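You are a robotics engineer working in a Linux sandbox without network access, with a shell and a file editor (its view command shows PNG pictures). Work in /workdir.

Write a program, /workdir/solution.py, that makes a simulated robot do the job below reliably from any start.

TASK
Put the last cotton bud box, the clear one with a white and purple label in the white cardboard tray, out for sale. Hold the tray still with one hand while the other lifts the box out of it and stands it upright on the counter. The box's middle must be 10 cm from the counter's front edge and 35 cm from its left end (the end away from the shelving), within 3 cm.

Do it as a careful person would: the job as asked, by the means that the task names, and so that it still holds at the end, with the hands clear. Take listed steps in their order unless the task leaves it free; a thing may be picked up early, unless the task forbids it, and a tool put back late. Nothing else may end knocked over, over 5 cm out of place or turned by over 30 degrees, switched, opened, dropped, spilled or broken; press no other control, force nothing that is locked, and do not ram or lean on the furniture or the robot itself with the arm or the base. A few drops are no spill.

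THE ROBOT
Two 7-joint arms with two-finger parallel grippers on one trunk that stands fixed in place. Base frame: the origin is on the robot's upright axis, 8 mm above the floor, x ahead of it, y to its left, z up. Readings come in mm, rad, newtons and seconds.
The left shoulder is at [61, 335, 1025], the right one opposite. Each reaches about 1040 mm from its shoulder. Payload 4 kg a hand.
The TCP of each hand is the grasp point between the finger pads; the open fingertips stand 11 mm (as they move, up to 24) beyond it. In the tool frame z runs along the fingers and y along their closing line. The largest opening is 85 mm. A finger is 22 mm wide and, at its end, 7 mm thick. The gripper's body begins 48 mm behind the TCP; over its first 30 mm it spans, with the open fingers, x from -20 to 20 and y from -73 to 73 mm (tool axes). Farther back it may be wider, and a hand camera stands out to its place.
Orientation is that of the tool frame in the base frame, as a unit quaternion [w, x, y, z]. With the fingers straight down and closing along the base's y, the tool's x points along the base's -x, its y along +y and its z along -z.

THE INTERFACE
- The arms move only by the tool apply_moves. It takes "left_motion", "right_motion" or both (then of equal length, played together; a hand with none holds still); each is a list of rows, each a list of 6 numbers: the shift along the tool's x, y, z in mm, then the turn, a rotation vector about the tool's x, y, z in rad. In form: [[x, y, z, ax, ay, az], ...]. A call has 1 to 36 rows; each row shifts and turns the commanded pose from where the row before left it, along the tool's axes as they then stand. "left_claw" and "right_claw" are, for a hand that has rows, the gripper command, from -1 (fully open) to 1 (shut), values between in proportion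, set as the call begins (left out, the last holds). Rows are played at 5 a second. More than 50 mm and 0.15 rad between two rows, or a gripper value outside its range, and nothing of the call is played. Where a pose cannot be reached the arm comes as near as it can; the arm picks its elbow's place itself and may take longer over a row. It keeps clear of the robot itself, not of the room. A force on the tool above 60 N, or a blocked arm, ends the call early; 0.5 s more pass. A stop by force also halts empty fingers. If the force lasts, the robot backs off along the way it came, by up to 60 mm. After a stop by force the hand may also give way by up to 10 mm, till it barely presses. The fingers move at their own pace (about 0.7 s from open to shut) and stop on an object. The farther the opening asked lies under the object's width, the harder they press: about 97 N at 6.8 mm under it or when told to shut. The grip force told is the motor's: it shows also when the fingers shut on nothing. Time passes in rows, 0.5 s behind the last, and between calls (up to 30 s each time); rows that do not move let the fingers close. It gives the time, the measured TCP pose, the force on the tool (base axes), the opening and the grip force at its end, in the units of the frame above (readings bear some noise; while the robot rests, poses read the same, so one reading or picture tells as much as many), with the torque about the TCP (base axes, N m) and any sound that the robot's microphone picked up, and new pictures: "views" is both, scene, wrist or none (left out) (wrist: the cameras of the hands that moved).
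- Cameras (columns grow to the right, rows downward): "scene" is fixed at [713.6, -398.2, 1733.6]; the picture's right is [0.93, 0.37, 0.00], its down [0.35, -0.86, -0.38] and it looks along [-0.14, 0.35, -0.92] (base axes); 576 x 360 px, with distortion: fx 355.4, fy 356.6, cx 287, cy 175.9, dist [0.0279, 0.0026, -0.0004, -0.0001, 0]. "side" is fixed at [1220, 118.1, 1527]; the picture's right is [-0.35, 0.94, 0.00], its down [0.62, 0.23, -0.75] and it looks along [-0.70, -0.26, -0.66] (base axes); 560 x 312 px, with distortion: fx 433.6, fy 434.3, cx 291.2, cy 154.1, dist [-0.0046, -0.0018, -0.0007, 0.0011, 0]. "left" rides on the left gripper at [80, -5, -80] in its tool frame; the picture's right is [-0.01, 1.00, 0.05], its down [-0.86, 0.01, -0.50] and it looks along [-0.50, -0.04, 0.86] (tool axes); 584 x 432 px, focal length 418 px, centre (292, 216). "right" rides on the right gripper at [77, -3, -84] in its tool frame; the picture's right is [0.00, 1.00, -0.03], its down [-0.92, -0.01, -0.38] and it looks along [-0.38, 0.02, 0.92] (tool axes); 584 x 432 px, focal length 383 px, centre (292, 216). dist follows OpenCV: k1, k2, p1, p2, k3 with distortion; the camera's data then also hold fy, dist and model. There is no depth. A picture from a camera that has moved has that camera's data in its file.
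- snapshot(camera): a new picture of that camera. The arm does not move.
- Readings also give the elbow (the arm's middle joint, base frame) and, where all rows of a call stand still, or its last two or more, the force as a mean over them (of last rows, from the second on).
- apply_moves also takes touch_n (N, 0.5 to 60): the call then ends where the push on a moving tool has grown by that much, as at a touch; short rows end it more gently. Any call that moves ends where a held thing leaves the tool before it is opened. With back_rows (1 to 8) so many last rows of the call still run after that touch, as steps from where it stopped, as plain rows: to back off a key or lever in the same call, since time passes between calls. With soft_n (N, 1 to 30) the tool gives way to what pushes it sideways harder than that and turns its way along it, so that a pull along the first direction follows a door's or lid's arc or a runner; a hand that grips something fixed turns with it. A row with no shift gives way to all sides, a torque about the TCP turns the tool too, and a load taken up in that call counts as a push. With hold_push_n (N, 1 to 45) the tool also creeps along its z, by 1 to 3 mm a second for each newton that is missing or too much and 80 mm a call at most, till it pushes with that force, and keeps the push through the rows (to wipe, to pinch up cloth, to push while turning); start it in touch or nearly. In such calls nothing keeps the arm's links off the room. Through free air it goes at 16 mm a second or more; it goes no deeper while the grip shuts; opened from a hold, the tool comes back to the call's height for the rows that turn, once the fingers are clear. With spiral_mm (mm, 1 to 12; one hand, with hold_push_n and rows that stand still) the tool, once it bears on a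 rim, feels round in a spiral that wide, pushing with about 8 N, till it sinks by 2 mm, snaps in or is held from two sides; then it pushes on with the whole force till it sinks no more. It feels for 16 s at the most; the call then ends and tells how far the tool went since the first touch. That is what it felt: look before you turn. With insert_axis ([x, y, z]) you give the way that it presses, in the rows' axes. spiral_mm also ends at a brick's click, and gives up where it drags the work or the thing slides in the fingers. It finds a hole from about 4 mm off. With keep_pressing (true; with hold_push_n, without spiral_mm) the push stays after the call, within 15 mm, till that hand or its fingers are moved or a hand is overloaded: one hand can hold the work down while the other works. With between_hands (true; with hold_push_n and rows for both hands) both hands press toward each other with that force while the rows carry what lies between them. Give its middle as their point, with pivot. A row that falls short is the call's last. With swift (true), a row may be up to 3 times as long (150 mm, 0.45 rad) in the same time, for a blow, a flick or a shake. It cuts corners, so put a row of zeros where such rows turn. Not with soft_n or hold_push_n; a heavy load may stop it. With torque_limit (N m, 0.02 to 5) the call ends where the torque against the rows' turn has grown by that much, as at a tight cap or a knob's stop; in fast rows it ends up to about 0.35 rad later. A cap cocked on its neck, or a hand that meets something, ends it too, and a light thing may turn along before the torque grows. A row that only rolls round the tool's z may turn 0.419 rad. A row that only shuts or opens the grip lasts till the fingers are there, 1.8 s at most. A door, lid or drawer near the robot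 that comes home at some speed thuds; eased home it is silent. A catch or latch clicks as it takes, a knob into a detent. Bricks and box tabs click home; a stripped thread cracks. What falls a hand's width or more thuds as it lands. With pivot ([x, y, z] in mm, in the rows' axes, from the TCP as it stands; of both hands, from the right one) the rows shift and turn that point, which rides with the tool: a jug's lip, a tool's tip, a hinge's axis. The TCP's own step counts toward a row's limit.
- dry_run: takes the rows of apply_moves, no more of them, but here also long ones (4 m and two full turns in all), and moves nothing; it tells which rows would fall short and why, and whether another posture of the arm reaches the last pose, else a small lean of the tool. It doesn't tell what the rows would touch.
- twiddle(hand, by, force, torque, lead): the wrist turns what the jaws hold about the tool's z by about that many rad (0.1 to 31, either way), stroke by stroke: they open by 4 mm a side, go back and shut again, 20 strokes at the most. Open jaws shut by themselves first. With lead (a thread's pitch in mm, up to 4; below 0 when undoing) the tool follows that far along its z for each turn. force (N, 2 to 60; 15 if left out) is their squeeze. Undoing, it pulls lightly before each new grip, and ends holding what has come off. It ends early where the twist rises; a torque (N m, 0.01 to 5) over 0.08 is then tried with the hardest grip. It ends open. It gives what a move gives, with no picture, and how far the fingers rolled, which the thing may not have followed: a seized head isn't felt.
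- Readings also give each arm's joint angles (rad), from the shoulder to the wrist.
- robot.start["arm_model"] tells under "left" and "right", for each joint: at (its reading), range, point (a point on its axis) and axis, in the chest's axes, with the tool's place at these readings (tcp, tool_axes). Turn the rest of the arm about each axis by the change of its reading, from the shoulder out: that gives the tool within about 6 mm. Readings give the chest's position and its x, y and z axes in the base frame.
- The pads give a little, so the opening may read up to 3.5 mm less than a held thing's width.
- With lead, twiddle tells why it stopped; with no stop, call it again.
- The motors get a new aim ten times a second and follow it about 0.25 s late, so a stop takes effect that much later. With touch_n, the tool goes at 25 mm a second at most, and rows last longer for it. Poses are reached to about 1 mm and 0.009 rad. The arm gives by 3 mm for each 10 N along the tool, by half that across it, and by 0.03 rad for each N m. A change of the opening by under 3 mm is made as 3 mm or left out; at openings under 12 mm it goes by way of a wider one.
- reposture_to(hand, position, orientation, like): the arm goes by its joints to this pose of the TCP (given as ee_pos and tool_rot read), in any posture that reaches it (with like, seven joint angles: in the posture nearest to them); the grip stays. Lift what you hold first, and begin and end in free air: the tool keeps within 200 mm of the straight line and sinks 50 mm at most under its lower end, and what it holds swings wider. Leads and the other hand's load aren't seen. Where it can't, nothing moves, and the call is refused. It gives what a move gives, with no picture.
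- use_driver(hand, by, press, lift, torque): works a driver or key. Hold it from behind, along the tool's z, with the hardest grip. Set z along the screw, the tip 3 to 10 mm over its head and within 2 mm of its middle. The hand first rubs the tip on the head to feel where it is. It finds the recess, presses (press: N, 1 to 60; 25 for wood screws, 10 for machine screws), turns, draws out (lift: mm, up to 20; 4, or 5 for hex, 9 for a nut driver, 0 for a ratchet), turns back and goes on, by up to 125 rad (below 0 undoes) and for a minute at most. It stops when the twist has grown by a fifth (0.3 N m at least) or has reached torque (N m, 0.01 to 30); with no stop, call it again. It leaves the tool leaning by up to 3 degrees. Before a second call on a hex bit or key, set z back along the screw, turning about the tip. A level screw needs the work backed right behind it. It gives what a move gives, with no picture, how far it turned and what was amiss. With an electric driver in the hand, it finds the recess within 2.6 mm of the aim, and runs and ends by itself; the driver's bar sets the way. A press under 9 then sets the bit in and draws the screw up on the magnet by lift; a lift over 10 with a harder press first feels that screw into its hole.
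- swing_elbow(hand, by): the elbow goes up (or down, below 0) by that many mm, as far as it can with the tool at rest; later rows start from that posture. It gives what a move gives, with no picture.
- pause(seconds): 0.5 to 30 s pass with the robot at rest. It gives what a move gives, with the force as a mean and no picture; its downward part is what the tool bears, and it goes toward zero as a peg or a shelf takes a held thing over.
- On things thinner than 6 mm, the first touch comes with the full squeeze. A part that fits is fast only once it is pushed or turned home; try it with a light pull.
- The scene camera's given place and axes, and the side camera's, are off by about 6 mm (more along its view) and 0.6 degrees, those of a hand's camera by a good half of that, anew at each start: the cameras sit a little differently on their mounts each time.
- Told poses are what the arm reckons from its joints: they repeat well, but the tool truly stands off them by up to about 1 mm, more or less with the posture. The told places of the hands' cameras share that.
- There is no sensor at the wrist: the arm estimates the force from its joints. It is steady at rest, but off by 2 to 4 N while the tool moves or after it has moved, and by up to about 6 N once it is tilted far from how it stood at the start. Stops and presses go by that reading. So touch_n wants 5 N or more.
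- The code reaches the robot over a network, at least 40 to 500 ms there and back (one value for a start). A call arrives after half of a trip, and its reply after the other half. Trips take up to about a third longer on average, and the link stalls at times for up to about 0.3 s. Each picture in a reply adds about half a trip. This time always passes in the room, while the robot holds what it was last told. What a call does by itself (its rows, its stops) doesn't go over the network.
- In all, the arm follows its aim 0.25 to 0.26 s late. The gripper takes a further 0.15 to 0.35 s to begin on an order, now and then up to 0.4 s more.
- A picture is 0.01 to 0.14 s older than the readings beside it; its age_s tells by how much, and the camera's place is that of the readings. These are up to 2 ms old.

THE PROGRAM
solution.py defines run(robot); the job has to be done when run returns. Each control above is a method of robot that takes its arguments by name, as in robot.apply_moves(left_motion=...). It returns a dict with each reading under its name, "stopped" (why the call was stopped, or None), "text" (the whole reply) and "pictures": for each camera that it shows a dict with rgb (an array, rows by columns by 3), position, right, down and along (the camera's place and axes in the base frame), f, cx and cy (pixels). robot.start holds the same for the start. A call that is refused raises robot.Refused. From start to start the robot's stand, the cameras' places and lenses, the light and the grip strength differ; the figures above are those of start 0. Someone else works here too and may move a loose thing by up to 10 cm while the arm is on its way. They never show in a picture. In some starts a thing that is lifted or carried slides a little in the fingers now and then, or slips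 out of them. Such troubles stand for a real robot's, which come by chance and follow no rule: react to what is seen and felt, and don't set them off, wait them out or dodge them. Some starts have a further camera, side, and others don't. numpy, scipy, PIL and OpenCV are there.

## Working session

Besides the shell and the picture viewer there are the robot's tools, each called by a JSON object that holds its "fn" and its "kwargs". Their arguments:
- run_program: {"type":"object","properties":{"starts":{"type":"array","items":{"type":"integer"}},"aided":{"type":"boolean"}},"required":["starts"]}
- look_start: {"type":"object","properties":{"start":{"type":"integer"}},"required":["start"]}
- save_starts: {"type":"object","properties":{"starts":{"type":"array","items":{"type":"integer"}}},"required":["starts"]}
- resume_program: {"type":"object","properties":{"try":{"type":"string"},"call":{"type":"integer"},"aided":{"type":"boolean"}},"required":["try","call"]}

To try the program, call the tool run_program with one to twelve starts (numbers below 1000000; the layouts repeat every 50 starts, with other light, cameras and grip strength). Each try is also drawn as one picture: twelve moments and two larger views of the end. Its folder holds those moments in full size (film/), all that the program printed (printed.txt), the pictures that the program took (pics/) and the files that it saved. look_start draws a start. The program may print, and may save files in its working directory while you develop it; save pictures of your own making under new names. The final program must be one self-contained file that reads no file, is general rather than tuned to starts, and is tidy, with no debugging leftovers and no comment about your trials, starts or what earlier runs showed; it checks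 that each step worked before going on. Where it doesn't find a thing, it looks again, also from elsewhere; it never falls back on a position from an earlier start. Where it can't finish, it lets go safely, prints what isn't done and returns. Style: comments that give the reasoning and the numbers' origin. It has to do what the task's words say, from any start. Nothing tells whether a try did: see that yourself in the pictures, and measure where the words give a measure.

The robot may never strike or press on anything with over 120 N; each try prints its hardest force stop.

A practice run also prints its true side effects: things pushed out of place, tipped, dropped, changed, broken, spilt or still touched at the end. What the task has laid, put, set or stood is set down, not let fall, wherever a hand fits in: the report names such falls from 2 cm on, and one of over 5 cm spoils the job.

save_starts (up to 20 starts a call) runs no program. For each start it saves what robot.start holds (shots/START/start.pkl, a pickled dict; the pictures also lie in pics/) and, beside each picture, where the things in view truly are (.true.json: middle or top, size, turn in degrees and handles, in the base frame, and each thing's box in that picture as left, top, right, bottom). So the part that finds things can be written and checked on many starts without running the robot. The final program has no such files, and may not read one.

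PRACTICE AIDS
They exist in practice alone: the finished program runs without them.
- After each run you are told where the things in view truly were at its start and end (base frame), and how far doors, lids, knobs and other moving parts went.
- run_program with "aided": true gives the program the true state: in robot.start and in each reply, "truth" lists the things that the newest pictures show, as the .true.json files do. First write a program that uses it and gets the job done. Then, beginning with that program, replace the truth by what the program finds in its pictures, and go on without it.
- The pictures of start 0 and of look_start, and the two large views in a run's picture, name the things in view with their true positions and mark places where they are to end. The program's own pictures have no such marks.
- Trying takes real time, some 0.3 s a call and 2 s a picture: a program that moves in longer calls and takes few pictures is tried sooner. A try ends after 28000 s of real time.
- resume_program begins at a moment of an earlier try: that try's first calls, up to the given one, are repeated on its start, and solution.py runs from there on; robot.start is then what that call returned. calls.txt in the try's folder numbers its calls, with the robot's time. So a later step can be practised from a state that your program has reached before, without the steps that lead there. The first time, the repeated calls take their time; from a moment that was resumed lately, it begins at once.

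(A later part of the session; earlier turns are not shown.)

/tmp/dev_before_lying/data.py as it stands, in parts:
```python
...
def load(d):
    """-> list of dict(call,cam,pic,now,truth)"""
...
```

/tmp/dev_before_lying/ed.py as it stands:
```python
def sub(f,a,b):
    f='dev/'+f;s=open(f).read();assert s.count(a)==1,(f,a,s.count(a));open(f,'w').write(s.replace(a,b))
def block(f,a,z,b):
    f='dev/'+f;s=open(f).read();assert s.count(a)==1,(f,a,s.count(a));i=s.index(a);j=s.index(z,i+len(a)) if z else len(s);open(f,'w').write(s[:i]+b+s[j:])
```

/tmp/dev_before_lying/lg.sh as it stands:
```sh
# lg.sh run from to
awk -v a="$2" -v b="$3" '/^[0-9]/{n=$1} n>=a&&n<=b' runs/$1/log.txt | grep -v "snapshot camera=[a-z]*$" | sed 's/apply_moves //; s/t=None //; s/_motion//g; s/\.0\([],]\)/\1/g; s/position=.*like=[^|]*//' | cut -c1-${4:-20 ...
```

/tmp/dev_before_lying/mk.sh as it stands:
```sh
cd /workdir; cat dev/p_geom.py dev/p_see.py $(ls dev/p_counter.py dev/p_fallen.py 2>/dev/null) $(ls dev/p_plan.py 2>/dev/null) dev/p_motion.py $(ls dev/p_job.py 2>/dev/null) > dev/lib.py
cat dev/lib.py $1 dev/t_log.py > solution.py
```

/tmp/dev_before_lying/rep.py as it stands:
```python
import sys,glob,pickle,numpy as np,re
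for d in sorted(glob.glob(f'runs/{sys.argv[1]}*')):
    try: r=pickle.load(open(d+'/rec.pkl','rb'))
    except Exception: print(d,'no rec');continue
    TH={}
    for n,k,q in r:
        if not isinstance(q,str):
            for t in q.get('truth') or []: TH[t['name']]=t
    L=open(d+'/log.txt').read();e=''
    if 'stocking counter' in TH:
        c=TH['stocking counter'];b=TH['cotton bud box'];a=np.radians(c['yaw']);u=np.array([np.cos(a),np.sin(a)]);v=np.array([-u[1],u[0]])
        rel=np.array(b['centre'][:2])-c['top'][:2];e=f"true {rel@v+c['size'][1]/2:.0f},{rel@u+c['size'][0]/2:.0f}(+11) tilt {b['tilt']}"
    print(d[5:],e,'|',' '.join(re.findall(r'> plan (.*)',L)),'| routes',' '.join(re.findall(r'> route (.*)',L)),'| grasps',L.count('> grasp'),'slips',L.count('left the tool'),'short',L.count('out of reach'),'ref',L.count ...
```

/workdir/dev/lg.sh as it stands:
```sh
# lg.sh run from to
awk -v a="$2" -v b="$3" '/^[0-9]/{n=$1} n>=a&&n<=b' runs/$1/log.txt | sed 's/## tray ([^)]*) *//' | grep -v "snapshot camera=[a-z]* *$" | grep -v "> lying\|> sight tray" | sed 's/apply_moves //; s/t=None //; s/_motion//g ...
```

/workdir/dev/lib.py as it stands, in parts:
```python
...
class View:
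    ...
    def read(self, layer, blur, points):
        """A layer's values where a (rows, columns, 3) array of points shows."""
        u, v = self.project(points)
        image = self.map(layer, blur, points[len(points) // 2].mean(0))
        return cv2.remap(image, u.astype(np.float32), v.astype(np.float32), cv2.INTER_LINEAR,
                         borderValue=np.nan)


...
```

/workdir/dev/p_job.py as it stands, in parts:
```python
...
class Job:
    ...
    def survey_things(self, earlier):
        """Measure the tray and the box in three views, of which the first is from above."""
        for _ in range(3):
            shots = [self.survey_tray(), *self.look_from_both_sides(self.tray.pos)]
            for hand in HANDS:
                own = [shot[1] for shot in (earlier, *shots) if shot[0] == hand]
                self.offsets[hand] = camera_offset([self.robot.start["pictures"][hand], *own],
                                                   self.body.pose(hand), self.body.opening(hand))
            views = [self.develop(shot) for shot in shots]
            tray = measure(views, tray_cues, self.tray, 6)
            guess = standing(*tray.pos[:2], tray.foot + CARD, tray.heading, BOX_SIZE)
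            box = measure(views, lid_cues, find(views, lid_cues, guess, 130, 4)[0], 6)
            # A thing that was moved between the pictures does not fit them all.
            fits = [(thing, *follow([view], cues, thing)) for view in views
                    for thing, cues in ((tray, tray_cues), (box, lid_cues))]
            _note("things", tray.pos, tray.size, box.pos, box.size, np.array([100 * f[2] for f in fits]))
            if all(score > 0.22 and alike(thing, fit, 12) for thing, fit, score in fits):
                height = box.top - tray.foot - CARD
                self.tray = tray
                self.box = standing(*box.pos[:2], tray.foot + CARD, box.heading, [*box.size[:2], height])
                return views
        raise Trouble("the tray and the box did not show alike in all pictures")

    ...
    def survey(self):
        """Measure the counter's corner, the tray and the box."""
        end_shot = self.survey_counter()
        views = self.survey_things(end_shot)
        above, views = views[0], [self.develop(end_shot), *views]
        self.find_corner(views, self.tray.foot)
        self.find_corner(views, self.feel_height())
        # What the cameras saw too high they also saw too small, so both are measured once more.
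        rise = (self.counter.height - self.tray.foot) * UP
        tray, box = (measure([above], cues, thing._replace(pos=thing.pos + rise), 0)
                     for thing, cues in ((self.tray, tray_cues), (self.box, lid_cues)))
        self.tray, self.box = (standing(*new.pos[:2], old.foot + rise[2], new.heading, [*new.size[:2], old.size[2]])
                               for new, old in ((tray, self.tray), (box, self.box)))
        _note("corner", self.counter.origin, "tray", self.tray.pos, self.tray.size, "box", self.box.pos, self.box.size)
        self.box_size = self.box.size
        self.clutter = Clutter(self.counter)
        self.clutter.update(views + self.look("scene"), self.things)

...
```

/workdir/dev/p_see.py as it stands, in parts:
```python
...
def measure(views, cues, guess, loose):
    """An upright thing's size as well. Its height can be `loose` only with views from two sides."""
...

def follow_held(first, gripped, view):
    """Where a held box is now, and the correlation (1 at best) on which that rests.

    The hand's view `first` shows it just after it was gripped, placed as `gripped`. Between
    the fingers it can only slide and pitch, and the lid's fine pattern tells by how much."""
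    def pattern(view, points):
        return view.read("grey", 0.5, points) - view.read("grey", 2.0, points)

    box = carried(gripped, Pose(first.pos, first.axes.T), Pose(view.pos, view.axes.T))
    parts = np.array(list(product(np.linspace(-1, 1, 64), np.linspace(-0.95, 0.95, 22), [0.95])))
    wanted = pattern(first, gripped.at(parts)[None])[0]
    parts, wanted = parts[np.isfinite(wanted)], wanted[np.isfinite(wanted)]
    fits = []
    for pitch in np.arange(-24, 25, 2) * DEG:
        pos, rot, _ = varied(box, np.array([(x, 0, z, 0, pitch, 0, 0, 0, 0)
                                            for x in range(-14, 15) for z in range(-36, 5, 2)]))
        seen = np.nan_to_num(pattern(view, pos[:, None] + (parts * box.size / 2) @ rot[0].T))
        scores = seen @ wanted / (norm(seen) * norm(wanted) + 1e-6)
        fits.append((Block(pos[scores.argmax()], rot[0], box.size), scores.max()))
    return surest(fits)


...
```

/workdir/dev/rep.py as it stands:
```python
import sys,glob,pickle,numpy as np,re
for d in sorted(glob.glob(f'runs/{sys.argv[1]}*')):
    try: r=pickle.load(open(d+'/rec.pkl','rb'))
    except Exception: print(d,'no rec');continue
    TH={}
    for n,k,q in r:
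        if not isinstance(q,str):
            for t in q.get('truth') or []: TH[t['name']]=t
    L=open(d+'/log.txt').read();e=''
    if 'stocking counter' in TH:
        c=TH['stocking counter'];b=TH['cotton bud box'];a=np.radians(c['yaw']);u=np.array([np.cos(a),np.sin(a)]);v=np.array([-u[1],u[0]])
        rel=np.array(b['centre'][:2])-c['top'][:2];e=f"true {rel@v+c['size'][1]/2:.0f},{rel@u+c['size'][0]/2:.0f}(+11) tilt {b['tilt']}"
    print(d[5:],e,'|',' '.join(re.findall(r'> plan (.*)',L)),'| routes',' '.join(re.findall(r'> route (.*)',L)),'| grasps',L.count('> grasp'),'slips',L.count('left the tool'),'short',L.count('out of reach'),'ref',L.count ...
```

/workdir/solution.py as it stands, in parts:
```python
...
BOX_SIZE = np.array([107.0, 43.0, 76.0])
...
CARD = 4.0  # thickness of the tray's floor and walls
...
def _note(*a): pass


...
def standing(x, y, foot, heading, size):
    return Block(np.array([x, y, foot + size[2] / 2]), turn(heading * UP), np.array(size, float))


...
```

{"fn": "run_program", "kwargs": {"starts": [53,54,56,59,60,61,63,67,69,71], "aided": true}}

```text
start 53: the program ran to its end; ended at 157 s after 75 calls; force stops 0; side effects: none; picture: runs/016_start53/film.png
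truly, at the start (base frame, mm): display tray middle [688.0, -163.0, 823.0], turned -21.0 degrees; cotton bud box middle [688.0, -163.0, 848.0], turned -111.0 degrees; stocking counter top [928.0, -222.0, 806.0], turned -95.0 degrees
truly, at the end (base frame, mm): display tray middle [688.0, -164.0, 823.0], turned -21.0 degrees; cotton bud box middle [688.0, 151.0, 844.0], turned -99.0 degrees; stocking counter top [928.0, -222.0, 806.0], turned -95.0 degrees; labeller hundreds dial middle [874.0, 118.0, 854.0], turned to 30.0 degrees (shut 0.0, open 270.0); counter scale tare button middle [887.0, 206.0, 826.0], slid to -0.0 (shut 0.0, open 2.0); labeller tens dial middle [892.0, 82.0, 854.0], turned to 60.0 degrees (shut 0.0, open 270.0); labeller units dial middle [909.0, 45.0, 854.0], turned to 0.0 degrees (shut 0.0, open 270.0); price labeller middle [927.0, 31.0, 826.0], turned -64.0 degrees; face cream carton middle [899.0, 419.0, 862.0], turned -85.0 degrees; sponge middle [787.0, -570.0, 822.0]; price label roll middle [959.0, 78.0, 824.0], turned -64.0 degrees; counter scale middle [977.0, 255.0, 815.0], turned -95.0 degrees; labeller trigger middle [913.0, -36.0, 826.0], turned to -0.0 degrees (shut 0.0, open 15.0)
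truly, parts that move: counter scale tare button slides from 0 (shut) to 2 (open) mm: -0 at the start, -0 to -0 on the way, -0 at the end; labeller hundreds dial turns from 0 (shut) to 270 (open) degrees: 30 at the start, 30 to 30 on the way, 30 at the end; labels drawer slides from 0 (shut) to 387 (open) mm: 52.3 at the start, 52.3 to 52.3 on the way, 52.3 at the end; labeller trigger turns from 0 (shut) to 15 (open) degrees: -0 at the start, -0 to -0 on the way, -0 at the end; labeller units dial turns from 0 (shut) to 270 (open) degrees: 0 at the start, 0 to 0 on the way, 0 at the end; labeller tens dial turns from 0 (shut) to 270 (open) degrees: 60 at the start, 60 to 60 on the way, 60 at the end; counter cupboard door turns from 0 (shut) to 115 (open) degrees: 11.9 at the start, 11.9 to 11.9 on the way, 11.9 at the end
The box stands 105 mm from the front edge and 349 mm from the left end.

start 54: the program ran to its end; ended at 96 s after 52 calls; force stops 0; side effects: none; picture: runs/016_start54/film.png
truly, at the start (base frame, mm): display tray middle [743.0, -274.0, 801.0], turned 8.0 degrees; cotton bud box middle [743.0, -274.0, 825.0], turned -82.0 degrees; stocking counter top [987.0, -339.0, 783.0], turned -97.0 degrees
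truly, at the end (base frame, mm): display tray middle [741.0, -274.0, 801.0], turned 8.0 degrees; cotton bud box middle [760.0, 29.0, 821.0], turned -89.0 degrees; stocking counter top [987.0, -339.0, 783.0], turned -97.0 degrees; labeller hundreds dial middle [971.0, -10.0, 830.0], turned to 30.0 degrees (shut 0.0, open 270.0); counter scale tare button middle [968.0, 84.0, 802.0], slid to -0.0 (shut 0.0, open 2.0); labeller tens dial middle [982.0, -48.0, 830.0], turned to 60.0 degrees (shut 0.0, open 270.0); labeller units dial middle [993.0, -87.0, 830.0], turned to 0.0 degrees (shut 0.0, open 270.0); price labeller middle [1007.0, -103.0, 803.0], turned -74.0 degrees; labeller trigger middle [983.0, -166.0, 803.0], turned to -0.0 degrees (shut 0.0, open 15.0); face cream carton middle [982.0, 290.0, 838.0], turned -87.0 degrees; price label roll middle [1046.0, -63.0, 801.0], turned -74.0 degrees; counter scale middle [1054.0, 125.0, 792.0], turned -97.0 degrees; labels drawer middle [825.0, -196.0, 642.0], slid to 0.0 (shut 0.0, open 381.0)
truly, parts that move: counter scale tare button slides from 0 (shut) to 2 (open) mm: -0 at the start, -0 to -0 on the way, -0 at the end; labeller hundreds dial turns from 0 (shut) to 270 (open) degrees: 30 at the start, 30 to 30 on the way, 30 at the end; labeller trigger turns from 0 (shut) to 15 (open) degrees: -0 at the start, -0 to -0 on the way, -0 at the end; labels drawer slides from 0 (shut) to 381 (open) mm: 0 at the start, 0 to 0 on the way, 0 at the end; labeller units dial turns from 0 (shut) to 270 (open) degrees: 0 at the start, 0 to 0 on the way, 0 at the end; labeller tens dial turns from 0 (shut) to 270 (open) degrees: 60 at the start, 60 to 60 on the way, 60 at the end; print button slides from 0 (shut) to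 3 (open) mm: -0 at the start, -0 to -0 on the way, -0 at the end; counter cupboard door turns from 0 (shut) to 115 (open) degrees: 9.5 at the start, 9.5 to 9.5 on the way, 9.5 at the end
The box stands 99 mm from the front edge and 349 mm from the left end.

start 56: the program ran to its end; ended at 99 s after 48 calls; force stops 0; side effects: none; picture: runs/016_start56/film.png
truly, at the start (base frame, mm): display tray middle [775.0, -174.0, 807.0], turned 0.0 degrees; cotton bud box middle [775.0, -174.0, 832.0], turned -90.0 degrees; stocking counter top [1028.0, -205.0, 790.0], turned -91.0 degrees
truly, at the end (base frame, mm): display tray middle [775.0, -174.0, 807.0], turned 0.0 degrees; cotton bud box middle [764.0, 138.0, 828.0], turned -92.0 degrees; stocking counter top [1028.0, -205.0, 790.0], turned -91.0 degrees; labeller hundreds dial middle [974.0, 129.0, 837.0], turned to 30.0 degrees (shut 0.0, open 270.0); counter scale tare button middle [959.0, 207.0, 809.0], slid to -0.0 (shut 0.0, open 2.0); labeller tens dial middle [993.0, 93.0, 837.0], turned to 60.0 degrees (shut 0.0, open 270.0); labeller units dial middle [1011.0, 58.0, 837.0], turned to 0.0 degrees (shut 0.0, open 270.0); price labeller middle [1029.0, 45.0, 810.0], turned -62.0 degrees; labeller trigger middle [1018.0, -22.0, 810.0], turned to -0.0 degrees (shut 0.0, open 15.0); price label roll middle [1059.0, 92.0, 807.0], turned -62.0 degrees; face cream carton middle [962.0, 417.0, 845.0], turned -81.0 degrees; counter scale middle [1049.0, 260.0, 799.0], turned -91.0 degrees; labels drawer middle [852.0, -79.0, 649.0], slid to 0.0 (shut 0.0, open 383.0)
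truly, parts that move: counter scale tare button slides from 0 (shut) to 2 (open) mm: -0 at the start, -0 to -0 on the way, -0 at the end; labeller hundreds dial turns from 0 (shut) to 270 (open) degrees: 30 at the start, 30 to 30 on the way, 30 at the end; labeller trigger turns from 0 (shut) to 15 (open) degrees: -0 at the start, -0 to -0 on the way, -0 at the end; labels drawer slides from 0 (shut) to 383 (open) mm: 0 at the start, 0 to 0 on the way, 0 at the end; labeller units dial turns from 0 (shut) to 270 (open) degrees: 0 at the start, 0 to 0 on the way, 0 at the end; labeller tens dial turns from 0 (shut) to 270 (open) degrees: 60 at the start, 60 to 60 on the way, 60 at the end; testers drawer slides from 0 (shut) to 383 (open) mm: 0 at the start, 0 to 0 on the way, 0 at the end; counter cupboard door turns from 0 (shut) to 115 (open) degrees: 0 at the start, 0 to 0 on the way, 0 at the end
The box stands 100 mm from the front edge and 352 mm from the left end.

start 59: the program ran to its end; ended at 106 s after 48 calls; force stops 0; side effects: none; picture: runs/016_start59/film.png
truly, at the start (base frame, mm): display tray middle [693.0, -141.0, 822.0], turned -19.0 degrees; cotton bud box middle [693.0, -141.0, 847.0], turned -109.0 degrees; stocking counter top [950.0, -185.0, 805.0], turned -92.0 degrees
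truly, at the end (base frame, mm): display tray middle [694.0, -142.0, 822.0], turned -19.0 degrees; cotton bud box middle [695.0, 169.0, 843.0], turned -87.0 degrees; stocking counter top [950.0, -185.0, 805.0], turned -92.0 degrees; counter scale tare button middle [895.0, 231.0, 822.0], slid to -0.0 (shut 0.0, open 2.0); labeller trigger middle [871.0, 30.0, 825.0], turned to -0.0 degrees (shut 0.0, open 15.0); labeller units dial middle [943.0, 65.0, 852.0], turned to 0.0 degrees (shut 0.0, open 270.0); labeller tens dial middle [969.0, 96.0, 852.0], turned to 60.0 degrees (shut 0.0, open 270.0); price labeller middle [937.0, 44.0, 825.0], turned -131.0 degrees; face cream carton middle [897.0, 439.0, 860.0], turned -82.0 degrees; labeller hundreds dial middle [995.0, 126.0, 852.0], turned to 30.0 degrees (shut 0.0, open 270.0); counter scale middle [980.0, 280.0, 813.0], turned -92.0 degrees; sponge middle [847.0, -514.0, 821.0]; price label roll middle [992.0, 34.0, 822.0], turned -131.0 degrees
truly, parts that move: counter scale tare button slides from 0 (shut) to 2 (open) mm: -0 at the start, -0 to -0 on the way, -0 at the end; labeller trigger turns from 0 (shut) to 15 (open) degrees: -0 at the start, -0 to -0 on the way, -0 at the end; labels drawer slides from 0 (shut) to 383 (open) mm: 0 at the start, 0 to 0 on the way, 0 at the end; labeller units dial turns from 0 (shut) to 270 (open) degrees: 0 at the start, 0 to 0 on the way, 0 at the end; labeller tens dial turns from 0 (shut) to 270 (open) degrees: 60 at the start, 60 to 60 on the way, 60 at the end; labeller hundreds dial turns from 0 (shut) to 270 (open) degrees: 30 at the start, 30 to 30 on the way, 30 at the end; testers drawer slides from 0 (shut) to 383 (open) mm: 46.2 at the start, 46.2 to 46.2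 on the way, 46.2 at the end; counter cupboard door turns from 0 (shut) to 115 (open) degrees: 17.5 at the start, 17.5 to 17.5 on the way, 17.5 at the end
The box stands 102 mm from the front edge and 349 mm from the left end.

start 60: the program ran to its end; ended at 112 s after 56 calls; force stops 0; side effects: none; picture: runs/016_start60/film.png
truly, at the start (base frame, mm): display tray middle [766.0, -142.0, 839.0], turned 18.0 degrees; cotton bud box middle [777.0, -146.0, 864.0], turned -89.0 degrees; stocking counter top [1026.0, -169.0, 821.0], turned -89.0 degrees
truly, at the end (base frame, mm): display tray middle [766.0, -141.0, 839.0], turned 18.0 degrees; cotton bud box middle [747.0, 174.0, 860.0], turned -126.0 degrees; stocking counter top [1026.0, -169.0, 821.0], turned -89.0 degrees; labeller hundreds dial middle [951.0, 145.0, 869.0], turned to 30.0 degrees (shut 0.0, open 270.0); counter scale tare button middle [944.0, 249.0, 840.0], slid to -0.0 (shut 0.0, open 2.0); labeller tens dial middle [976.0, 113.0, 869.0], turned to 60.0 degrees (shut 0.0, open 270.0); labeller units dial middle [1001.0, 81.0, 869.0], turned to 0.0 degrees (shut 0.0, open 270.0); price labeller middle [1021.0, 72.0, 842.0], turned -52.0 degrees; price label roll middle [1043.0, 124.0, 839.0], turned -52.0 degrees; face cream carton middle [937.0, 465.0, 877.0], turned -79.0 degrees; counter scale middle [1030.0, 309.0, 830.0], turned -89.0 degrees; labeller trigger middle [1023.0, 3.0, 842.0], turned to -0.0 degrees (shut 0.0, open 15.0)
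truly, parts that move: counter scale tare button slides from 0 (shut) to 2 (open) mm: -0 at the start, -0 to -0 on the way, -0 at the end; labeller hundreds dial turns from 0 (shut) to 270 (open) degrees: 30 at the start, 30 to 30 on the way, 30 at the end; labeller trigger turns from 0 (shut) to 15 (open) degrees: -0 at the start, -0 to -0 on the way, -0 at the end; labels drawer slides from 0 (shut) to 386 (open) mm: 0 at the start, 0 to 0 on the way, 0 at the end; labeller units dial turns from 0 (shut) to 270 (open) degrees: 0 at the start, 0 to 0 on the way, 0 at the end; labeller tens dial turns from 0 (shut) to 270 (open) degrees: 60 at the start, 60 to 60 on the way, 60 at the end
The box stands 100 mm from the front edge and 352 mm from the left end.

start 61: the program ran to its end; ended at 102 s after 48 calls; force stops 0; side effects: none; picture: runs/016_start61/film.png
truly, at the start (base frame, mm): display tray middle [752.0, -86.0, 804.0], turned -4.0 degrees; cotton bud box middle [752.0, -86.0, 828.0], turned -94.0 degrees; stocking counter top [995.0, -114.0, 787.0], turned -89.0 degrees
truly, at the end (base frame, mm): display tray middle [752.0, -86.0, 804.0], turned -4.0 degrees; cotton bud box middle [726.0, 202.0, 825.0], turned -87.0 degrees; stocking counter top [995.0, -114.0, 787.0], turned -89.0 degrees; counter scale tare button middle [905.0, 291.0, 805.0], slid to -0.0 (shut 0.0, open 2.0); labeller trigger middle [909.0, 101.0, 807.0], turned to -0.0 degrees (shut 0.0, open 15.0); labeller units dial middle [980.0, 133.0, 834.0], turned to 0.0 degrees (shut 0.0, open 270.0); price labeller middle [974.0, 112.0, 807.0], turned -133.0 degrees; labeller tens dial middle [1007.0, 161.0, 834.0], turned to 60.0 degrees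 (shut 0.0, open 270.0); face cream carton middle [902.0, 497.0, 841.0], turned -79.0 degrees; labeller hundreds dial middle [1034.0, 190.0, 834.0], turned to 30.0 degrees (shut 0.0, open 270.0); counter scale middle [994.0, 347.0, 796.0], turned -89.0 degrees; price label roll middle [1027.0, 100.0, 805.0], turned -133.0 degrees; labels drawer middle [819.0, 1.0, 648.0], slid to 0.0 (shut 0.0, open 372.0)
truly, parts that move: counter scale tare button slides from 0 (shut) to 2 (open) mm: -0 at the start, -0 to -0 on the way, -0 at the end; labeller trigger turns from 0 (shut) to 15 (open) degrees: -0 at the start, -0 to -0 on the way, -0 at the end; labels drawer slides from 0 (shut) to 372 (open) mm: 0 at the start, 0 to 0 on the way, 0 at the end; labeller units dial turns from 0 (shut) to 270 (open) degrees: 0 at the start, 0 to 0 on the way, 0 at the end; labeller tens dial turns from 0 (shut) to 270 (open) degrees: 60 at the start, 60 to 60 on the way, 60 at the end; labeller hundreds dial turns from 0 (shut) to 270 (open) degrees: 30 at the start, 30 to 30 on the way, 30 at the end; print button slides from 0 (shut) to 3 (open) mm: -0 at the start, -0 to -0 on the way, -0 at the end; printer power switch slides from 0 (shut) to 14 (open) mm: 13.7 at the start, 13.7 to 13.7 on the way, 13.7 at the end
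The box stands 99 mm from the front edge and 350 mm from the left end.

start 63: the program ran to its end; ended at 93 s after 48 calls; force stops 0; side effects: none; picture: runs/016_start63/film.png
truly, at the start (base frame, mm): display tray middle [712.0, -64.0, 800.0], turned -7.0 degrees; cotton bud box middle [712.0, -64.0, 824.0], turned -97.0 degrees; stocking counter top [950.0, -66.0, 782.0], turned -86.0 degrees
truly, at the end (base frame, mm): display tray middle [712.0, -63.0, 800.0], turned -6.0 degrees; cotton bud box middle [658.0, 260.0, 820.0], turned -86.0 degrees; stocking counter top [950.0, -66.0, 782.0], turned -86.0 degrees; labeller hundreds dial middle [837.0, 237.0, 830.0], turned to 30.0 degrees (shut 0.0, open 270.0); labeller tens dial middle [868.0, 211.0, 830.0], turned to 60.0 degrees (shut 0.0, open 270.0); counter scale tare button middle [848.0, 336.0, 800.0], slid to -0.0 (shut 0.0, open 2.0); labeller units dial middle [898.0, 185.0, 830.0], turned to 0.0 degrees (shut 0.0, open 270.0); price labeller middle [919.0, 180.0, 802.0], turned -40.0 degrees; price label roll middle [930.0, 235.0, 800.0], turned -40.0 degrees; face cream carton middle [831.0, 548.0, 837.0], turned -76.0 degrees; labeller trigger middle [934.0, 114.0, 802.0], turned to -0.0 degrees (shut 0.0, open 15.0); counter scale middle [932.0, 399.0, 791.0], turned -86.0 degrees; sponge middle [899.0, -465.0, 799.0]
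truly, parts that move: labeller hundreds dial turns from 0 (shut) to 270 (open) degrees: 30 at the start, 30 to 30 on the way, 30 at the end; counter scale tare button slides from 0 (shut) to 2 (open) mm: -0 at the start, -0 to -0 on the way, -0 at the end; labeller tens dial turns from 0 (shut) to 270 (open) degrees: 60 at the start, 60 to 60 on the way, 60 at the end; labeller units dial turns from 0 (shut) to 270 (open) degrees: 0 at the start, 0 to 0 on the way, 0 at the end; labeller trigger turns from 0 (shut) to 15 (open) degrees: -0 at the start, -0 to -0 on the way, -0 at the end; labels drawer slides from 0 (shut) to 383 (open) mm: 0 at the start, 0 to 0 on the way, 0 at the end; print button slides from 0 (shut) to 3 (open) mm: -0 at the start, -0 to -0 on the way, -0 at the end
The box stands 101 mm from the front edge and 348 mm from the left end.

start 67: the program ran to its end; ended at 110 s after 60 calls; force stops 0; side effects: none; picture: runs/016_start67/film.png
truly, at the start (base frame, mm): display tray middle [797.0, -124.0, 801.0], turned 20.0 degrees; cotton bud box middle [797.0, -124.0, 825.0], turned -70.0 degrees; stocking counter top [1030.0, -154.0, 784.0], turned -88.0 degrees
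truly, at the end (base frame, mm): display tray middle [798.0, -124.0, 801.0], turned 20.0 degrees; cotton bud box middle [759.0, 161.0, 821.0], turned -84.0 degrees; stocking counter top [1030.0, -154.0, 784.0], turned -88.0 degrees; counter scale tare button middle [942.0, 250.0, 801.0], slid to -0.0 (shut 0.0, open 2.0); labeller trigger middle [951.0, 37.0, 803.0], turned to -0.0 degrees (shut 0.0, open 15.0); labeller units dial middle [1006.0, 92.0, 830.0], turned to 0.0 degrees (shut 0.0, open 270.0); labeller tens dial middle [1021.0, 129.0, 830.0], turned to 60.0 degrees (shut 0.0, open 270.0); price labeller middle [1008.0, 71.0, 803.0], turned -112.0 degrees; labeller hundreds dial middle [1035.0, 165.0, 830.0], turned to 30.0 degrees (shut 0.0, open 270.0); face cream carton middle [934.0, 456.0, 838.0], turned -78.0 degrees; counter scale middle [1026.0, 307.0, 792.0], turned -88.0 degrees; price label roll middle [1062.0, 79.0, 801.0], turned -112.0 degrees
truly, parts that move: counter scale tare button slides from 0 (shut) to 2 (open) mm: -0 at the start, -0 to -0 on the way, -0 at the end; labeller trigger turns from 0 (shut) to 15 (open) degrees: -0 at the start, -0 to -0 on the way, -0 at the end; labels drawer slides from 0 (shut) to 372 (open) mm: 0 at the start, 0 to 0 on the way, 0 at the end; labeller units dial turns from 0 (shut) to 270 (open) degrees: 0 at the start, 0 to 0 on the way, 0 at the end; labeller tens dial turns from 0 (shut) to 270 (open) degrees: 60 at the start, 60 to 60 on the way, 60 at the end; labeller hundreds dial turns from 0 (shut) to 270 (open) degrees: 30 at the start, 30 to 30 on the way, 30 at the end; counter cupboard door turns from 0 (shut) to 115 (open) degrees: 11.3 at the start, 11.3 to 11.3 on the way, 11.3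 at the end
The box stands 100 mm from the front edge and 349 mm from the left end.

start 69: the program ran to its end; ended at 97 s after 48 calls; force stops 0; side effects: none; picture: runs/016_start69/film.png
truly, at the start (base frame, mm): display tray middle [755.0, -105.0, 792.0], turned -9.0 degrees; cotton bud box middle [755.0, -105.0, 816.0], turned -99.0 degrees; stocking counter top [1007.0, -124.0, 775.0], turned -90.0 degrees
truly, at the end (base frame, mm): display tray middle [755.0, -106.0, 792.0], turned -9.0 degrees; cotton bud box middle [745.0, 199.0, 812.0], turned -87.0 degrees; stocking counter top [1007.0, -124.0, 775.0], turned -90.0 degrees; labeller units dial middle [986.0, 125.0, 821.0], turned to 0.0 degrees (shut 0.0, open 270.0); labeller trigger middle [948.0, 56.0, 794.0], turned to -0.0 degrees (shut 0.0, open 15.0); price labeller middle [993.0, 105.0, 794.0], turned -96.0 degrees; price label roll middle [1043.0, 126.0, 792.0], turned -96.0 degrees
truly, parts that move: labeller trigger turns from 0 (shut) to 15 (open) degrees: -0 at the start, -0 to -0 on the way, -0 at the end; labels drawer slides from 0 (shut) to 373 (open) mm: 0 at the start, 0 to 0 on the way, 0 at the end; labeller units dial turns from 0 (shut) to 270 (open) degrees: 0 at the start, 0 to 0 on the way, 0 at the end; testers drawer slides from 0 (shut) to 373 (open) mm: 0 at the start, 0 to 0 on the way, 0 at the end; counter cupboard door turns from 0 (shut) to 115 (open) degrees: 10.6 at the start, 10.6 to 10.6 on the way, 10.6 at the end
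The box stands 96 mm from the front edge and 351 mm from the left end.

start 71: the program ran to its end; ended at 104 s after 54 calls; force stops 0; side effects: none; picture: runs/016_start71/film.png
truly, at the start (base frame, mm): display tray middle [765.0, -220.0, 817.0], turned 13.0 degrees; cotton bud box middle [765.0, -220.0, 842.0], turned -77.0 degrees; stocking counter top [1020.0, -247.0, 800.0], turned -93.0 degrees
truly, at the end (base frame, mm): display tray middle [765.0, -219.0, 817.0], turned 13.0 degrees; cotton bud box middle [766.0, 111.0, 838.0], turned -90.0 degrees; stocking counter top [1020.0, -247.0, 800.0], turned -93.0 degrees; labeller hundreds dial middle [949.0, 69.0, 847.0], turned to 30.0 degrees (shut 0.0, open 270.0); counter scale tare button middle [971.0, 172.0, 818.0], slid to -0.0 (shut 0.0, open 2.0); labeller tens dial middle [974.0, 37.0, 847.0], turned to 60.0 degrees (shut 0.0, open 270.0); labeller units dial middle [998.0, 5.0, 847.0], turned to 0.0 degrees (shut 0.0, open 270.0); price labeller middle [1017.0, -4.0, 820.0], turned -53.0 degrees; face cream carton middle [970.0, 379.0, 855.0], turned -83.0 degrees; price label roll middle [1039.0, 47.0, 817.0], turned -53.0 degrees; counter scale middle [1053.0, 220.0, 808.0], turned -93.0 degrees
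truly, parts that move: counter scale tare button slides from 0 (shut) to 2 (open) mm: -0 at the start, -0 to -0 on the way, -0 at the end; labels drawer slides from 0 (shut) to 382 (open) mm: 0 at the start, 0 to 0 on the way, 0 at the end; labeller trigger turns from 0 (shut) to 15 (open) degrees: -0 at the start, -0 to -0 on the way, -0 at the end; labeller hundreds dial turns from 0 (shut) to 270 (open) degrees: 30 at the start, 30 to 30 on the way, 30 at the end; labeller tens dial turns from 0 (shut) to 270 (open) degrees: 60 at the start, 60 to 60 on the way, 60 at the end; labeller units dial turns from 0 (shut) to 270 (open) degrees: 0 at the start, 0 to 0 on the way, 0 at the end; testers drawer slides from 0 (shut) to 382 (open) mm: 0 at the start, 0 to 0 on the way, 0 at the end; counter cupboard door turns from 0 (shut) to 115 (open) degrees: 16.7 at the start, 16.7 to 16.7 on the way, 16.7 at the end
The box stands 101 mm from the front edge and 348 mm from the left end.
```

```bash
cd /workdir && python3 dev/rep.py 016; sh dev/lg.sh 016_start53 17 75 170
```

```text
016_start53 true 100,337(+11) tilt 0 | right 71.6 0.0 20.0 left 28.9 3.0 0.0 | routes 2.9 | grasps 1 slips 0 short 0 ref 0 | 105  349 
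016_start54 true 96,341(+11) tilt 0 | left 63.9 12.0 0.0 | routes 5.3 | grasps 1 slips 0 short 1 ref 0 | 99  349 
016_start56 true 98,343(+11) tilt 0 | left 79.5 18.0 0.0 | routes 2.4 | grasps 1 slips 0 short 0 ref 0 | 100  352 
016_start59 true 100,336(+11) tilt 0 | left 52.6 12.0 0.0 | routes 4.2 | grasps 1 slips 0 short 0 ref 0 | 102  349 
016_start60 true 98,340(+11) tilt 0 | right 66.9 -7.0 0.0 | routes 32.6 | grasps 2 slips 1 short 1 ref 0 | 100  352 
016_start61 true 94,342(+11) tilt 0 | left 44.9 7.0 0.0 | routes 1.6 | grasps 1 slips 0 short 0 ref 0 | 99  350 
016_start63 true 99,335(+11) tilt 0 | left 17.2 0.0 0.0 | routes 1.5 | grasps 1 slips 0 short 0 ref 0 | 101  348 
016_start67 true 98,338(+11) tilt 0 | left 28.6 0.0 0.0 | routes 5.7 0.7 | grasps 2 slips 1 short 0 ref 0 | 100  349 
016_start69 true 96,340(+11) tilt 0 | left 59.4 12.0 0.0 | routes 4.7 | grasps 1 slips 0 short 0 ref 0 | 96  351 
016_start71 true 95,335(+11) tilt 0 | left 54.9 7.0 0.0 | routes 10.5 | grasps 2 slips 0 short 0 ref 0 | 101  348 
   > plan right 71 0.0 20.0
18 swing_elbow hand=left by=-197 | l [686, 145, 952] w85 g0.1
19 left=2 left_claw=0.34 | l [686, 146, 953] w28 g0.1
20 left=7 | l [689, -61, 912] w28 g0.1
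21 right=22 | r [676, -188, 934] w85 g0.1
   > sight box [ 687 -164  847] 77 68 0.0 2 38.0
24 left=14 touch_n=8 | l [688, -62, 847] w28 g0.0
   > sight box [ 688 -165   847] 77 68 0.0 2 42.6
27 left=2 left_claw=0.96 | l [688, -62, 847] w2.8 g27 
28 right=11 touch_n=8 | r [677, -191, 882] w85 g0.1 
29 right=2 right_claw=-0.16 | r [677, -191, 882] w49 g0.0
30 right=6 | r [686, -193, 883] w49 g0.8 ##  box ([692, -165, 848], -99, 0)
31 right=2 right_claw=-1.0 | r [686, -193, 882] w85 g0.0
32 right=4 | r [680, -194, 937] w85 g0.0
33 left=2 left_claw=0.34 | l [688, -62, 847] w28 g0.2
34 left=9 | l [604, -28, 877] w28 g0.2
35 right=2 | r [669, -197, 976] w85 g0.0
36 left=5 | l [580, -13, 976] w28 g0.1
37 left=11 | l [540, 331, 1046] w28 g0.0
38 right=13 | r [539, -329, 1046] w85 g0.0
39 left=2 left_claw=-1.0 | l [541, 330, 1046] w85 g0.1
40 right=8 | r [578, -258, 955] w85 g0.1
41 left=11 | l [623, -34, 957] w85 g0.0
   > sight box [ 693 -166  852] 77 81 0.0 2 41.5
   > plan left 28 3.0 0.0
45 right=2 right_claw=0.34 | r [578, -258, 955] w28 g0.1
46 right=3 | r [606, -201, 909] w28 g0.1
47 left=6 | l [692, -166, 943] w85 g0.2
   > sight box [ 690 -167   850] 77 82 0.0 2 37.9
50 right=13 touch_n=8 | r [604, -205, 845] w28 g0.2
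   > sight box [ 691 -168  847] 77 81 0.0 2 36.4
53 right=2 right_claw=0.96 | r [604, -204, 845] w3.2 g28 
   > sight box [ 691 -167  848] 77 82 0.0 1 51.1
   > grasp left 24 3.0 52.0
55 left=11 touch_n=8 | l [691, -167, 888] w85 g0.0
56 left=2 left_claw=0.03 | l [691, -167, 888] w46 g18.0
57 left=2 left_claw=0.13 | l [691, -167, 888] w46 g31.3
59 left=5 | l [691, -167, 930] w46 g31 ##  box ([692, -165, 891], -99, 0)
   > route 2.9
60 snapshot camera=left ##  box ([692, -164, 890], -99, 0)
   > in hand [ 691 -167  890] 0.0 95.40598
61 left=19 | l [687, 148, 900] w46 g31 ##  box ([689, 151, 860], -99, 0)
   > in hand [687 147 859] 0.0 91.5437
63 left=12 touch_n=6 | l [687, 147, 884] w46 g30 !! stopped in row 12 (left hand): TOUCH ##  box ([688, 151, 844], -99, 0)
64 left=2 left_claw=-1.0 | l [687, 147, 884] w84 g0.1
65 left=4 | l [682, 149, 936] w84 g0.0
   > sight box [687 148 845] 77 82 0.0 1 50.1
67 right=2 right_claw=0.34 | r [604, -204, 845] w28 g0.1 
68 right=9 | r [572, -288, 875] w28 g0.0
69 left=2 | l [670, 153, 976] w84 g0.0
70 right=5 | r [541, -291, 977] w28 g0.1
71 left=14 | l [539, 329, 1047] w84 g0.1
72 right=10 | r [540, -329, 1046] w28 g0.0
73 right=2 right_claw=-1.0 | r [540, -330, 1045] w85 g0.0
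74 left=5 | l [607, 192, 1021] w84 g0.0
   > sight box [691 149 846] 77 82 0.0 1 60.1
```

```bash
cd /workdir && python3 - <<'E'
import sys,glob,re;sys.path.insert(0,'dev')
import pickle
for d in sorted(glob.glob('runs/016*')):
    r=pickle.load(open(d+'/rec.pkl','rb'));TH={}
    for n,k,q in r:
        if not isinstance(q,str):
            for t in q.get('truth') or []: TH[t['name']]=t
    L=open(d+'/log.txt').read()
    print(d,TH['cotton bud box']['size'],TH['display tray']['size'],re.findall(r'> corner.*box \[.*?\] (.*)',L),re.findall(r'w(4\d\.\d) g(\d\d)',L)[:3])
E
sh dev/lg.sh 016_start71 24 46 170; grep "out of reach" runs/016_start54/log.txt runs/016_start60/log.txt | cut -c1-330
```

```text
runs/016_start53 [109.0, 44.0, 77.0] [131.0, 193.0, 36.0] ['[109.2  45.2  77. ]'] [('46.0', '18'), ('46.0', '31'), ('46.0', '31')]
runs/016_start54 [107.0, 43.0, 76.0] [128.0, 189.0, 35.0] ['[108.5  45.   75.7]'] [('43.0', '17'), ('42.7', '29'), ('42.7', '29')]
runs/016_start56 [107.0, 43.0, 76.0] [129.0, 188.0, 35.0] ['[107.7  44.   76.7]'] [('42.8', '19'), ('42.8', '18'), ('42.8', '19')]
runs/016_start59 [107.0, 43.0, 76.0] [127.0, 191.0, 35.0] ['[107.   43.8  77.3]'] [('43.2', '20'), ('43.2', '56'), ('43.2', '57')]
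runs/016_start60 [109.0, 44.0, 77.0] [130.0, 192.0, 36.0] ['[110.4  45.3  76.5]'] [('44.0', '22'), ('43.7', '23'), ('43.7', '22')]
runs/016_start61 [105.0, 42.0, 74.0] [125.0, 186.0, 34.0] ['[104.9  43.4  75.3]'] [('42.5', '18'), ('42.5', '52'), ('42.5', '52')]
runs/016_start63 [107.0, 43.0, 76.0] [127.0, 191.0, 35.0] ['[106.6  43.9  77.7]'] [('43.2', '22'), ('43.2', '23'), ('43.2', '22')]
runs/016_start67 [105.0, 42.0, 74.0] [125.0, 186.0, 34.0] ['[104.1  42.3  76.5]'] [('42.0', '15'), ('42.0', '39'), ('42.0', '39')]
runs/016_start69 [105.0, 42.0, 74.0] [126.0, 186.0, 34.0] ['[104.6  43.3  78.2]'] [('42.3', '21'), ('42.3', '48'), ('42.3', '48')]
runs/016_start71 [107.0, 43.0, 76.0] [129.0, 189.0, 35.0] ['[105.9  43.1  80.1]'] [('46.8', '54'), ('46.3', '52'), ('42.7', '27')]
   > sight box [ 763 -222  841] 80 103 0.0 2 36.8
26 right=2 right_claw=0.96 | r [750, -317, 839] w2.9 g50 
   > sight box [ 766 -220  842] 80 103 0.0 1 46.7
   > grasp left 36 7.0 52.0
28 left=11 touch_n=8 | l [765, -220, 884] w85 g0.1
29 left=2 left_claw=0.08 | l [766, -220, 885] w46 g54 ##  box ([767, -219, 842], -77, 0)
30 left=4 | l [765, -220, 885] w46 g52 ##  box ([765, -220, 842], -61, 0)
31 left=2 left_claw=-1.0 | l [765, -220, 883] w85 g0.1 ##  box ([765, -219, 842], -61, 0)
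32 left=3 | l [762, -217, 933] w85 g0.0
   > sight box [ 767  -220  842] 80 119 0.0 1 44.7
   > grasp left 11 0.0 45.0
34 left=12 touch_n=8 | l [766, -220, 880] w85 g0.0
35 left=2 left_claw=0.08 | l [766, -220, 881] w42 g27 ##  box ([766, -220, 842], -60, 0)
37 left=5 | l [766, -220, 924] w42 g26 ##  box ([766, -220, 885], -60, 0)
   > route 10.5
38 snapshot camera=left ##  box ([766, -219, 885], -60, 0)
   > in hand [ 766 -220   885] 0.0 95.47246
39 left=20 | l [767, 109, 892] w42 g26 ##  box ([767, 109, 850], -90, 3)
40 snapshot camera=left ##  box ([767, 110, 851], -90, 3)
   > in hand [767 107  849] 4.1 90.629364
41 left=2 | l [766, 109, 892] w42 g26 ##  box ([766, 112, 851], -90, 2)
42 left=9 touch_n=6 | l [766, 109, 880] w42 g27 !! stopped in row 9 (left hand): TOUCH ##  box ([766, 112, 839], -90, 1)
43 left=2 left_claw=-1.0 | l [765, 109, 879] w85 g0.0 ##  box ([766, 111, 838], -90, 0)
44 left=4 | l [761, 111, 934] w85 g0.1
   > sight box [766 108 838] 80 90 0.0 1 51.9
46 right=2 right_claw=0.34 | r [750, -317, 839] w28 g0.1
runs/016_start54/log.txt:45 t=82.5 apply_moves right_motion=9 | r [697.1, -420.0, 851.2] F[-0.5, -0.2, 0.1] w28.0 g0.0 !! right hand out of reach, approached as far as the arm can: row 9 (row 9: joint 4 at its end (1 is at the shoulder); short by 14.0 mm and 0.0 rad)
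runs/016_start60/log.txt:51 t=98.5 apply_moves left_motion=5 | l [607.2, -66.7, 983.1] F[2.7, 1.6, -0.6] w27.9 g0.1 !! left hand out of reach, approached as far as the arm can: row 5 (row 5: the arm would meet the other arm; short by 8.0 mm and 0.0 rad)
```

```bash
cd /workdir && python3 - <<'E'
import sys,glob,re;sys.path.insert(0,'dev')
import pickle,numpy as np
np.set_printoptions(precision=1,suppress=True)
E=[]
for d in sorted(glob.glob('runs/01[1-6]*')):
    r=pickle.load(open(d+'/rec.pkl','rb'));TH={}
    for n,k,q in r:
        if not isinstance(q,str):
            for t in q.get('truth') or []: TH.setdefault(t['name'],t)
    L=open(d+'/log.txt').read()
    a=[np.array(x.split(),float) for x in re.findall(r'\[(.*?)\]',re.findall(r'> things (.*)',L)[-1])]
    felt=float(re.findall(r'> felt (\S+)',L)[0])
    top=a[2][2]+a[3][2]/2;foot=a[0][2]-a[1][2]/2
    h=np.array([top-foot-4,top-felt-4,76*a[3][0]/107]);T=TH['cotton bud box']
    e=np.r_[h,np.median(h)]-T['size'][2];e=np.r_[e,felt-TH['display tray']['foot_top_z'][0]];E.append(e)
    if abs(e).max()>3: print(d,e)
E=np.array(E);print(E.mean(0),E.std(0),abs(E).max(0))
E
```

```text
runs/013_start16 [ 5.3  8.  -1.8  5.3  0.2]
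runs/013_start20 [-8.  -0.5 -0.7 -0.7 -1.3]
runs/013_start5 [-0.2  4.  -0.7 -0.2  0.3]
runs/016_start69 [ 4.2  3.4  1.4  3.4 -0.9]
runs/016_start71 [ 4.2 -0.8  0.7  0.7 -0.6]
[ 0.9  0.4  0.4  0.7 -0.3] [1.9 2.  0.6 1.  0.5] [8.  8.  1.8 5.3 1.3]
```

```bash
cd /workdir && python3 - <<'E'
import sys;sys.path.insert(0,'dev')
from ed import *
block('p_job.py','''        # What the cameras saw too high''','''        _note("corner"''','''        # The box's height follows from the tray's floor as seen, from the counter as felt and
        # from its own length. The middle one of the three is safe from a single bad value.
        floor = self.counter.height + CARD
        height = np.median([self.box.top - self.tray.foot - CARD, self.box.top - floor,
                            self.box.size[0] * BOX_SIZE[2] / BOX_SIZE[0]])
        self.tray = remeasure(above, tray_cues, self.tray, self.counter.height, self.tray.size[2])
        self.box = remeasure(above, lid_cues, self.box, floor, height)
''')
block('p_job.py','''                height = box.top - tray.foot - CARD''','''                return views''','''                self.tray, self.box = tray, box
''')
sub('p_see.py','''def follow_held(first''','''def remeasure(view, cues, thing, foot, height):
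    """The same once its true heights are known: what was seen too high was seen too small."""
    def placed(block):
        return standing(*block.pos[:2], foot, block.heading, [*block.size[:2], height])

    return placed(measure([view], cues, placed(thing), 0))


def follow_held(first''')
E
sh dev/mk.sh; python3 -c "import ast;ast.parse(open('solution.py').read())"; grep -n "def survey(self" -A 22 dev/p_job.py
```

```text
164:    def survey(self):
165-        """Measure the counter's corner, the tray and the box."""
166-        end_shot = self.survey_counter()
167-        views = self.survey_things(end_shot)
168-        above, views = views[0], [self.develop(end_shot), *views]
169-        self.find_corner(views, self.tray.foot)
170-        self.find_corner(views, self.feel_height())
171-        # The box's height follows from the tray's floor as seen, from the counter as felt and
172-        # from its own length. The middle one of the three is safe from a single bad value.
173-        floor = self.counter.height + CARD
174-        height = np.median([self.box.top - self.tray.foot - CARD, self.box.top - floor,
175-                            self.box.size[0] * BOX_SIZE[2] / BOX_SIZE[0]])
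176-        self.tray = remeasure(above, tray_cues, self.tray, self.counter.height, self.tray.size[2])
177-        self.box = remeasure(above, lid_cues, self.box, floor, height)
178-        _note("corner", self.counter.origin, "tray", self.tray.pos, self.tray.size, "box", self.box.pos, self.box.size)
179-        self.box_size = self.box.size
180-        self.clutter = Clutter(self.counter)
181-        self.clutter.update(views + self.look("scene"), self.things)
182-
183-    def resting(self, box, order=UPRIGHT):
184-        """The box on what is under it: the tray's floor or the counter."""
185-        inside = self.tray.distance(np.append(box.pos[:2], self.tray.pos[2])) < 0
186-        return standing(*box.pos[:2], self.counter.height + CARD * inside, box.heading,
```

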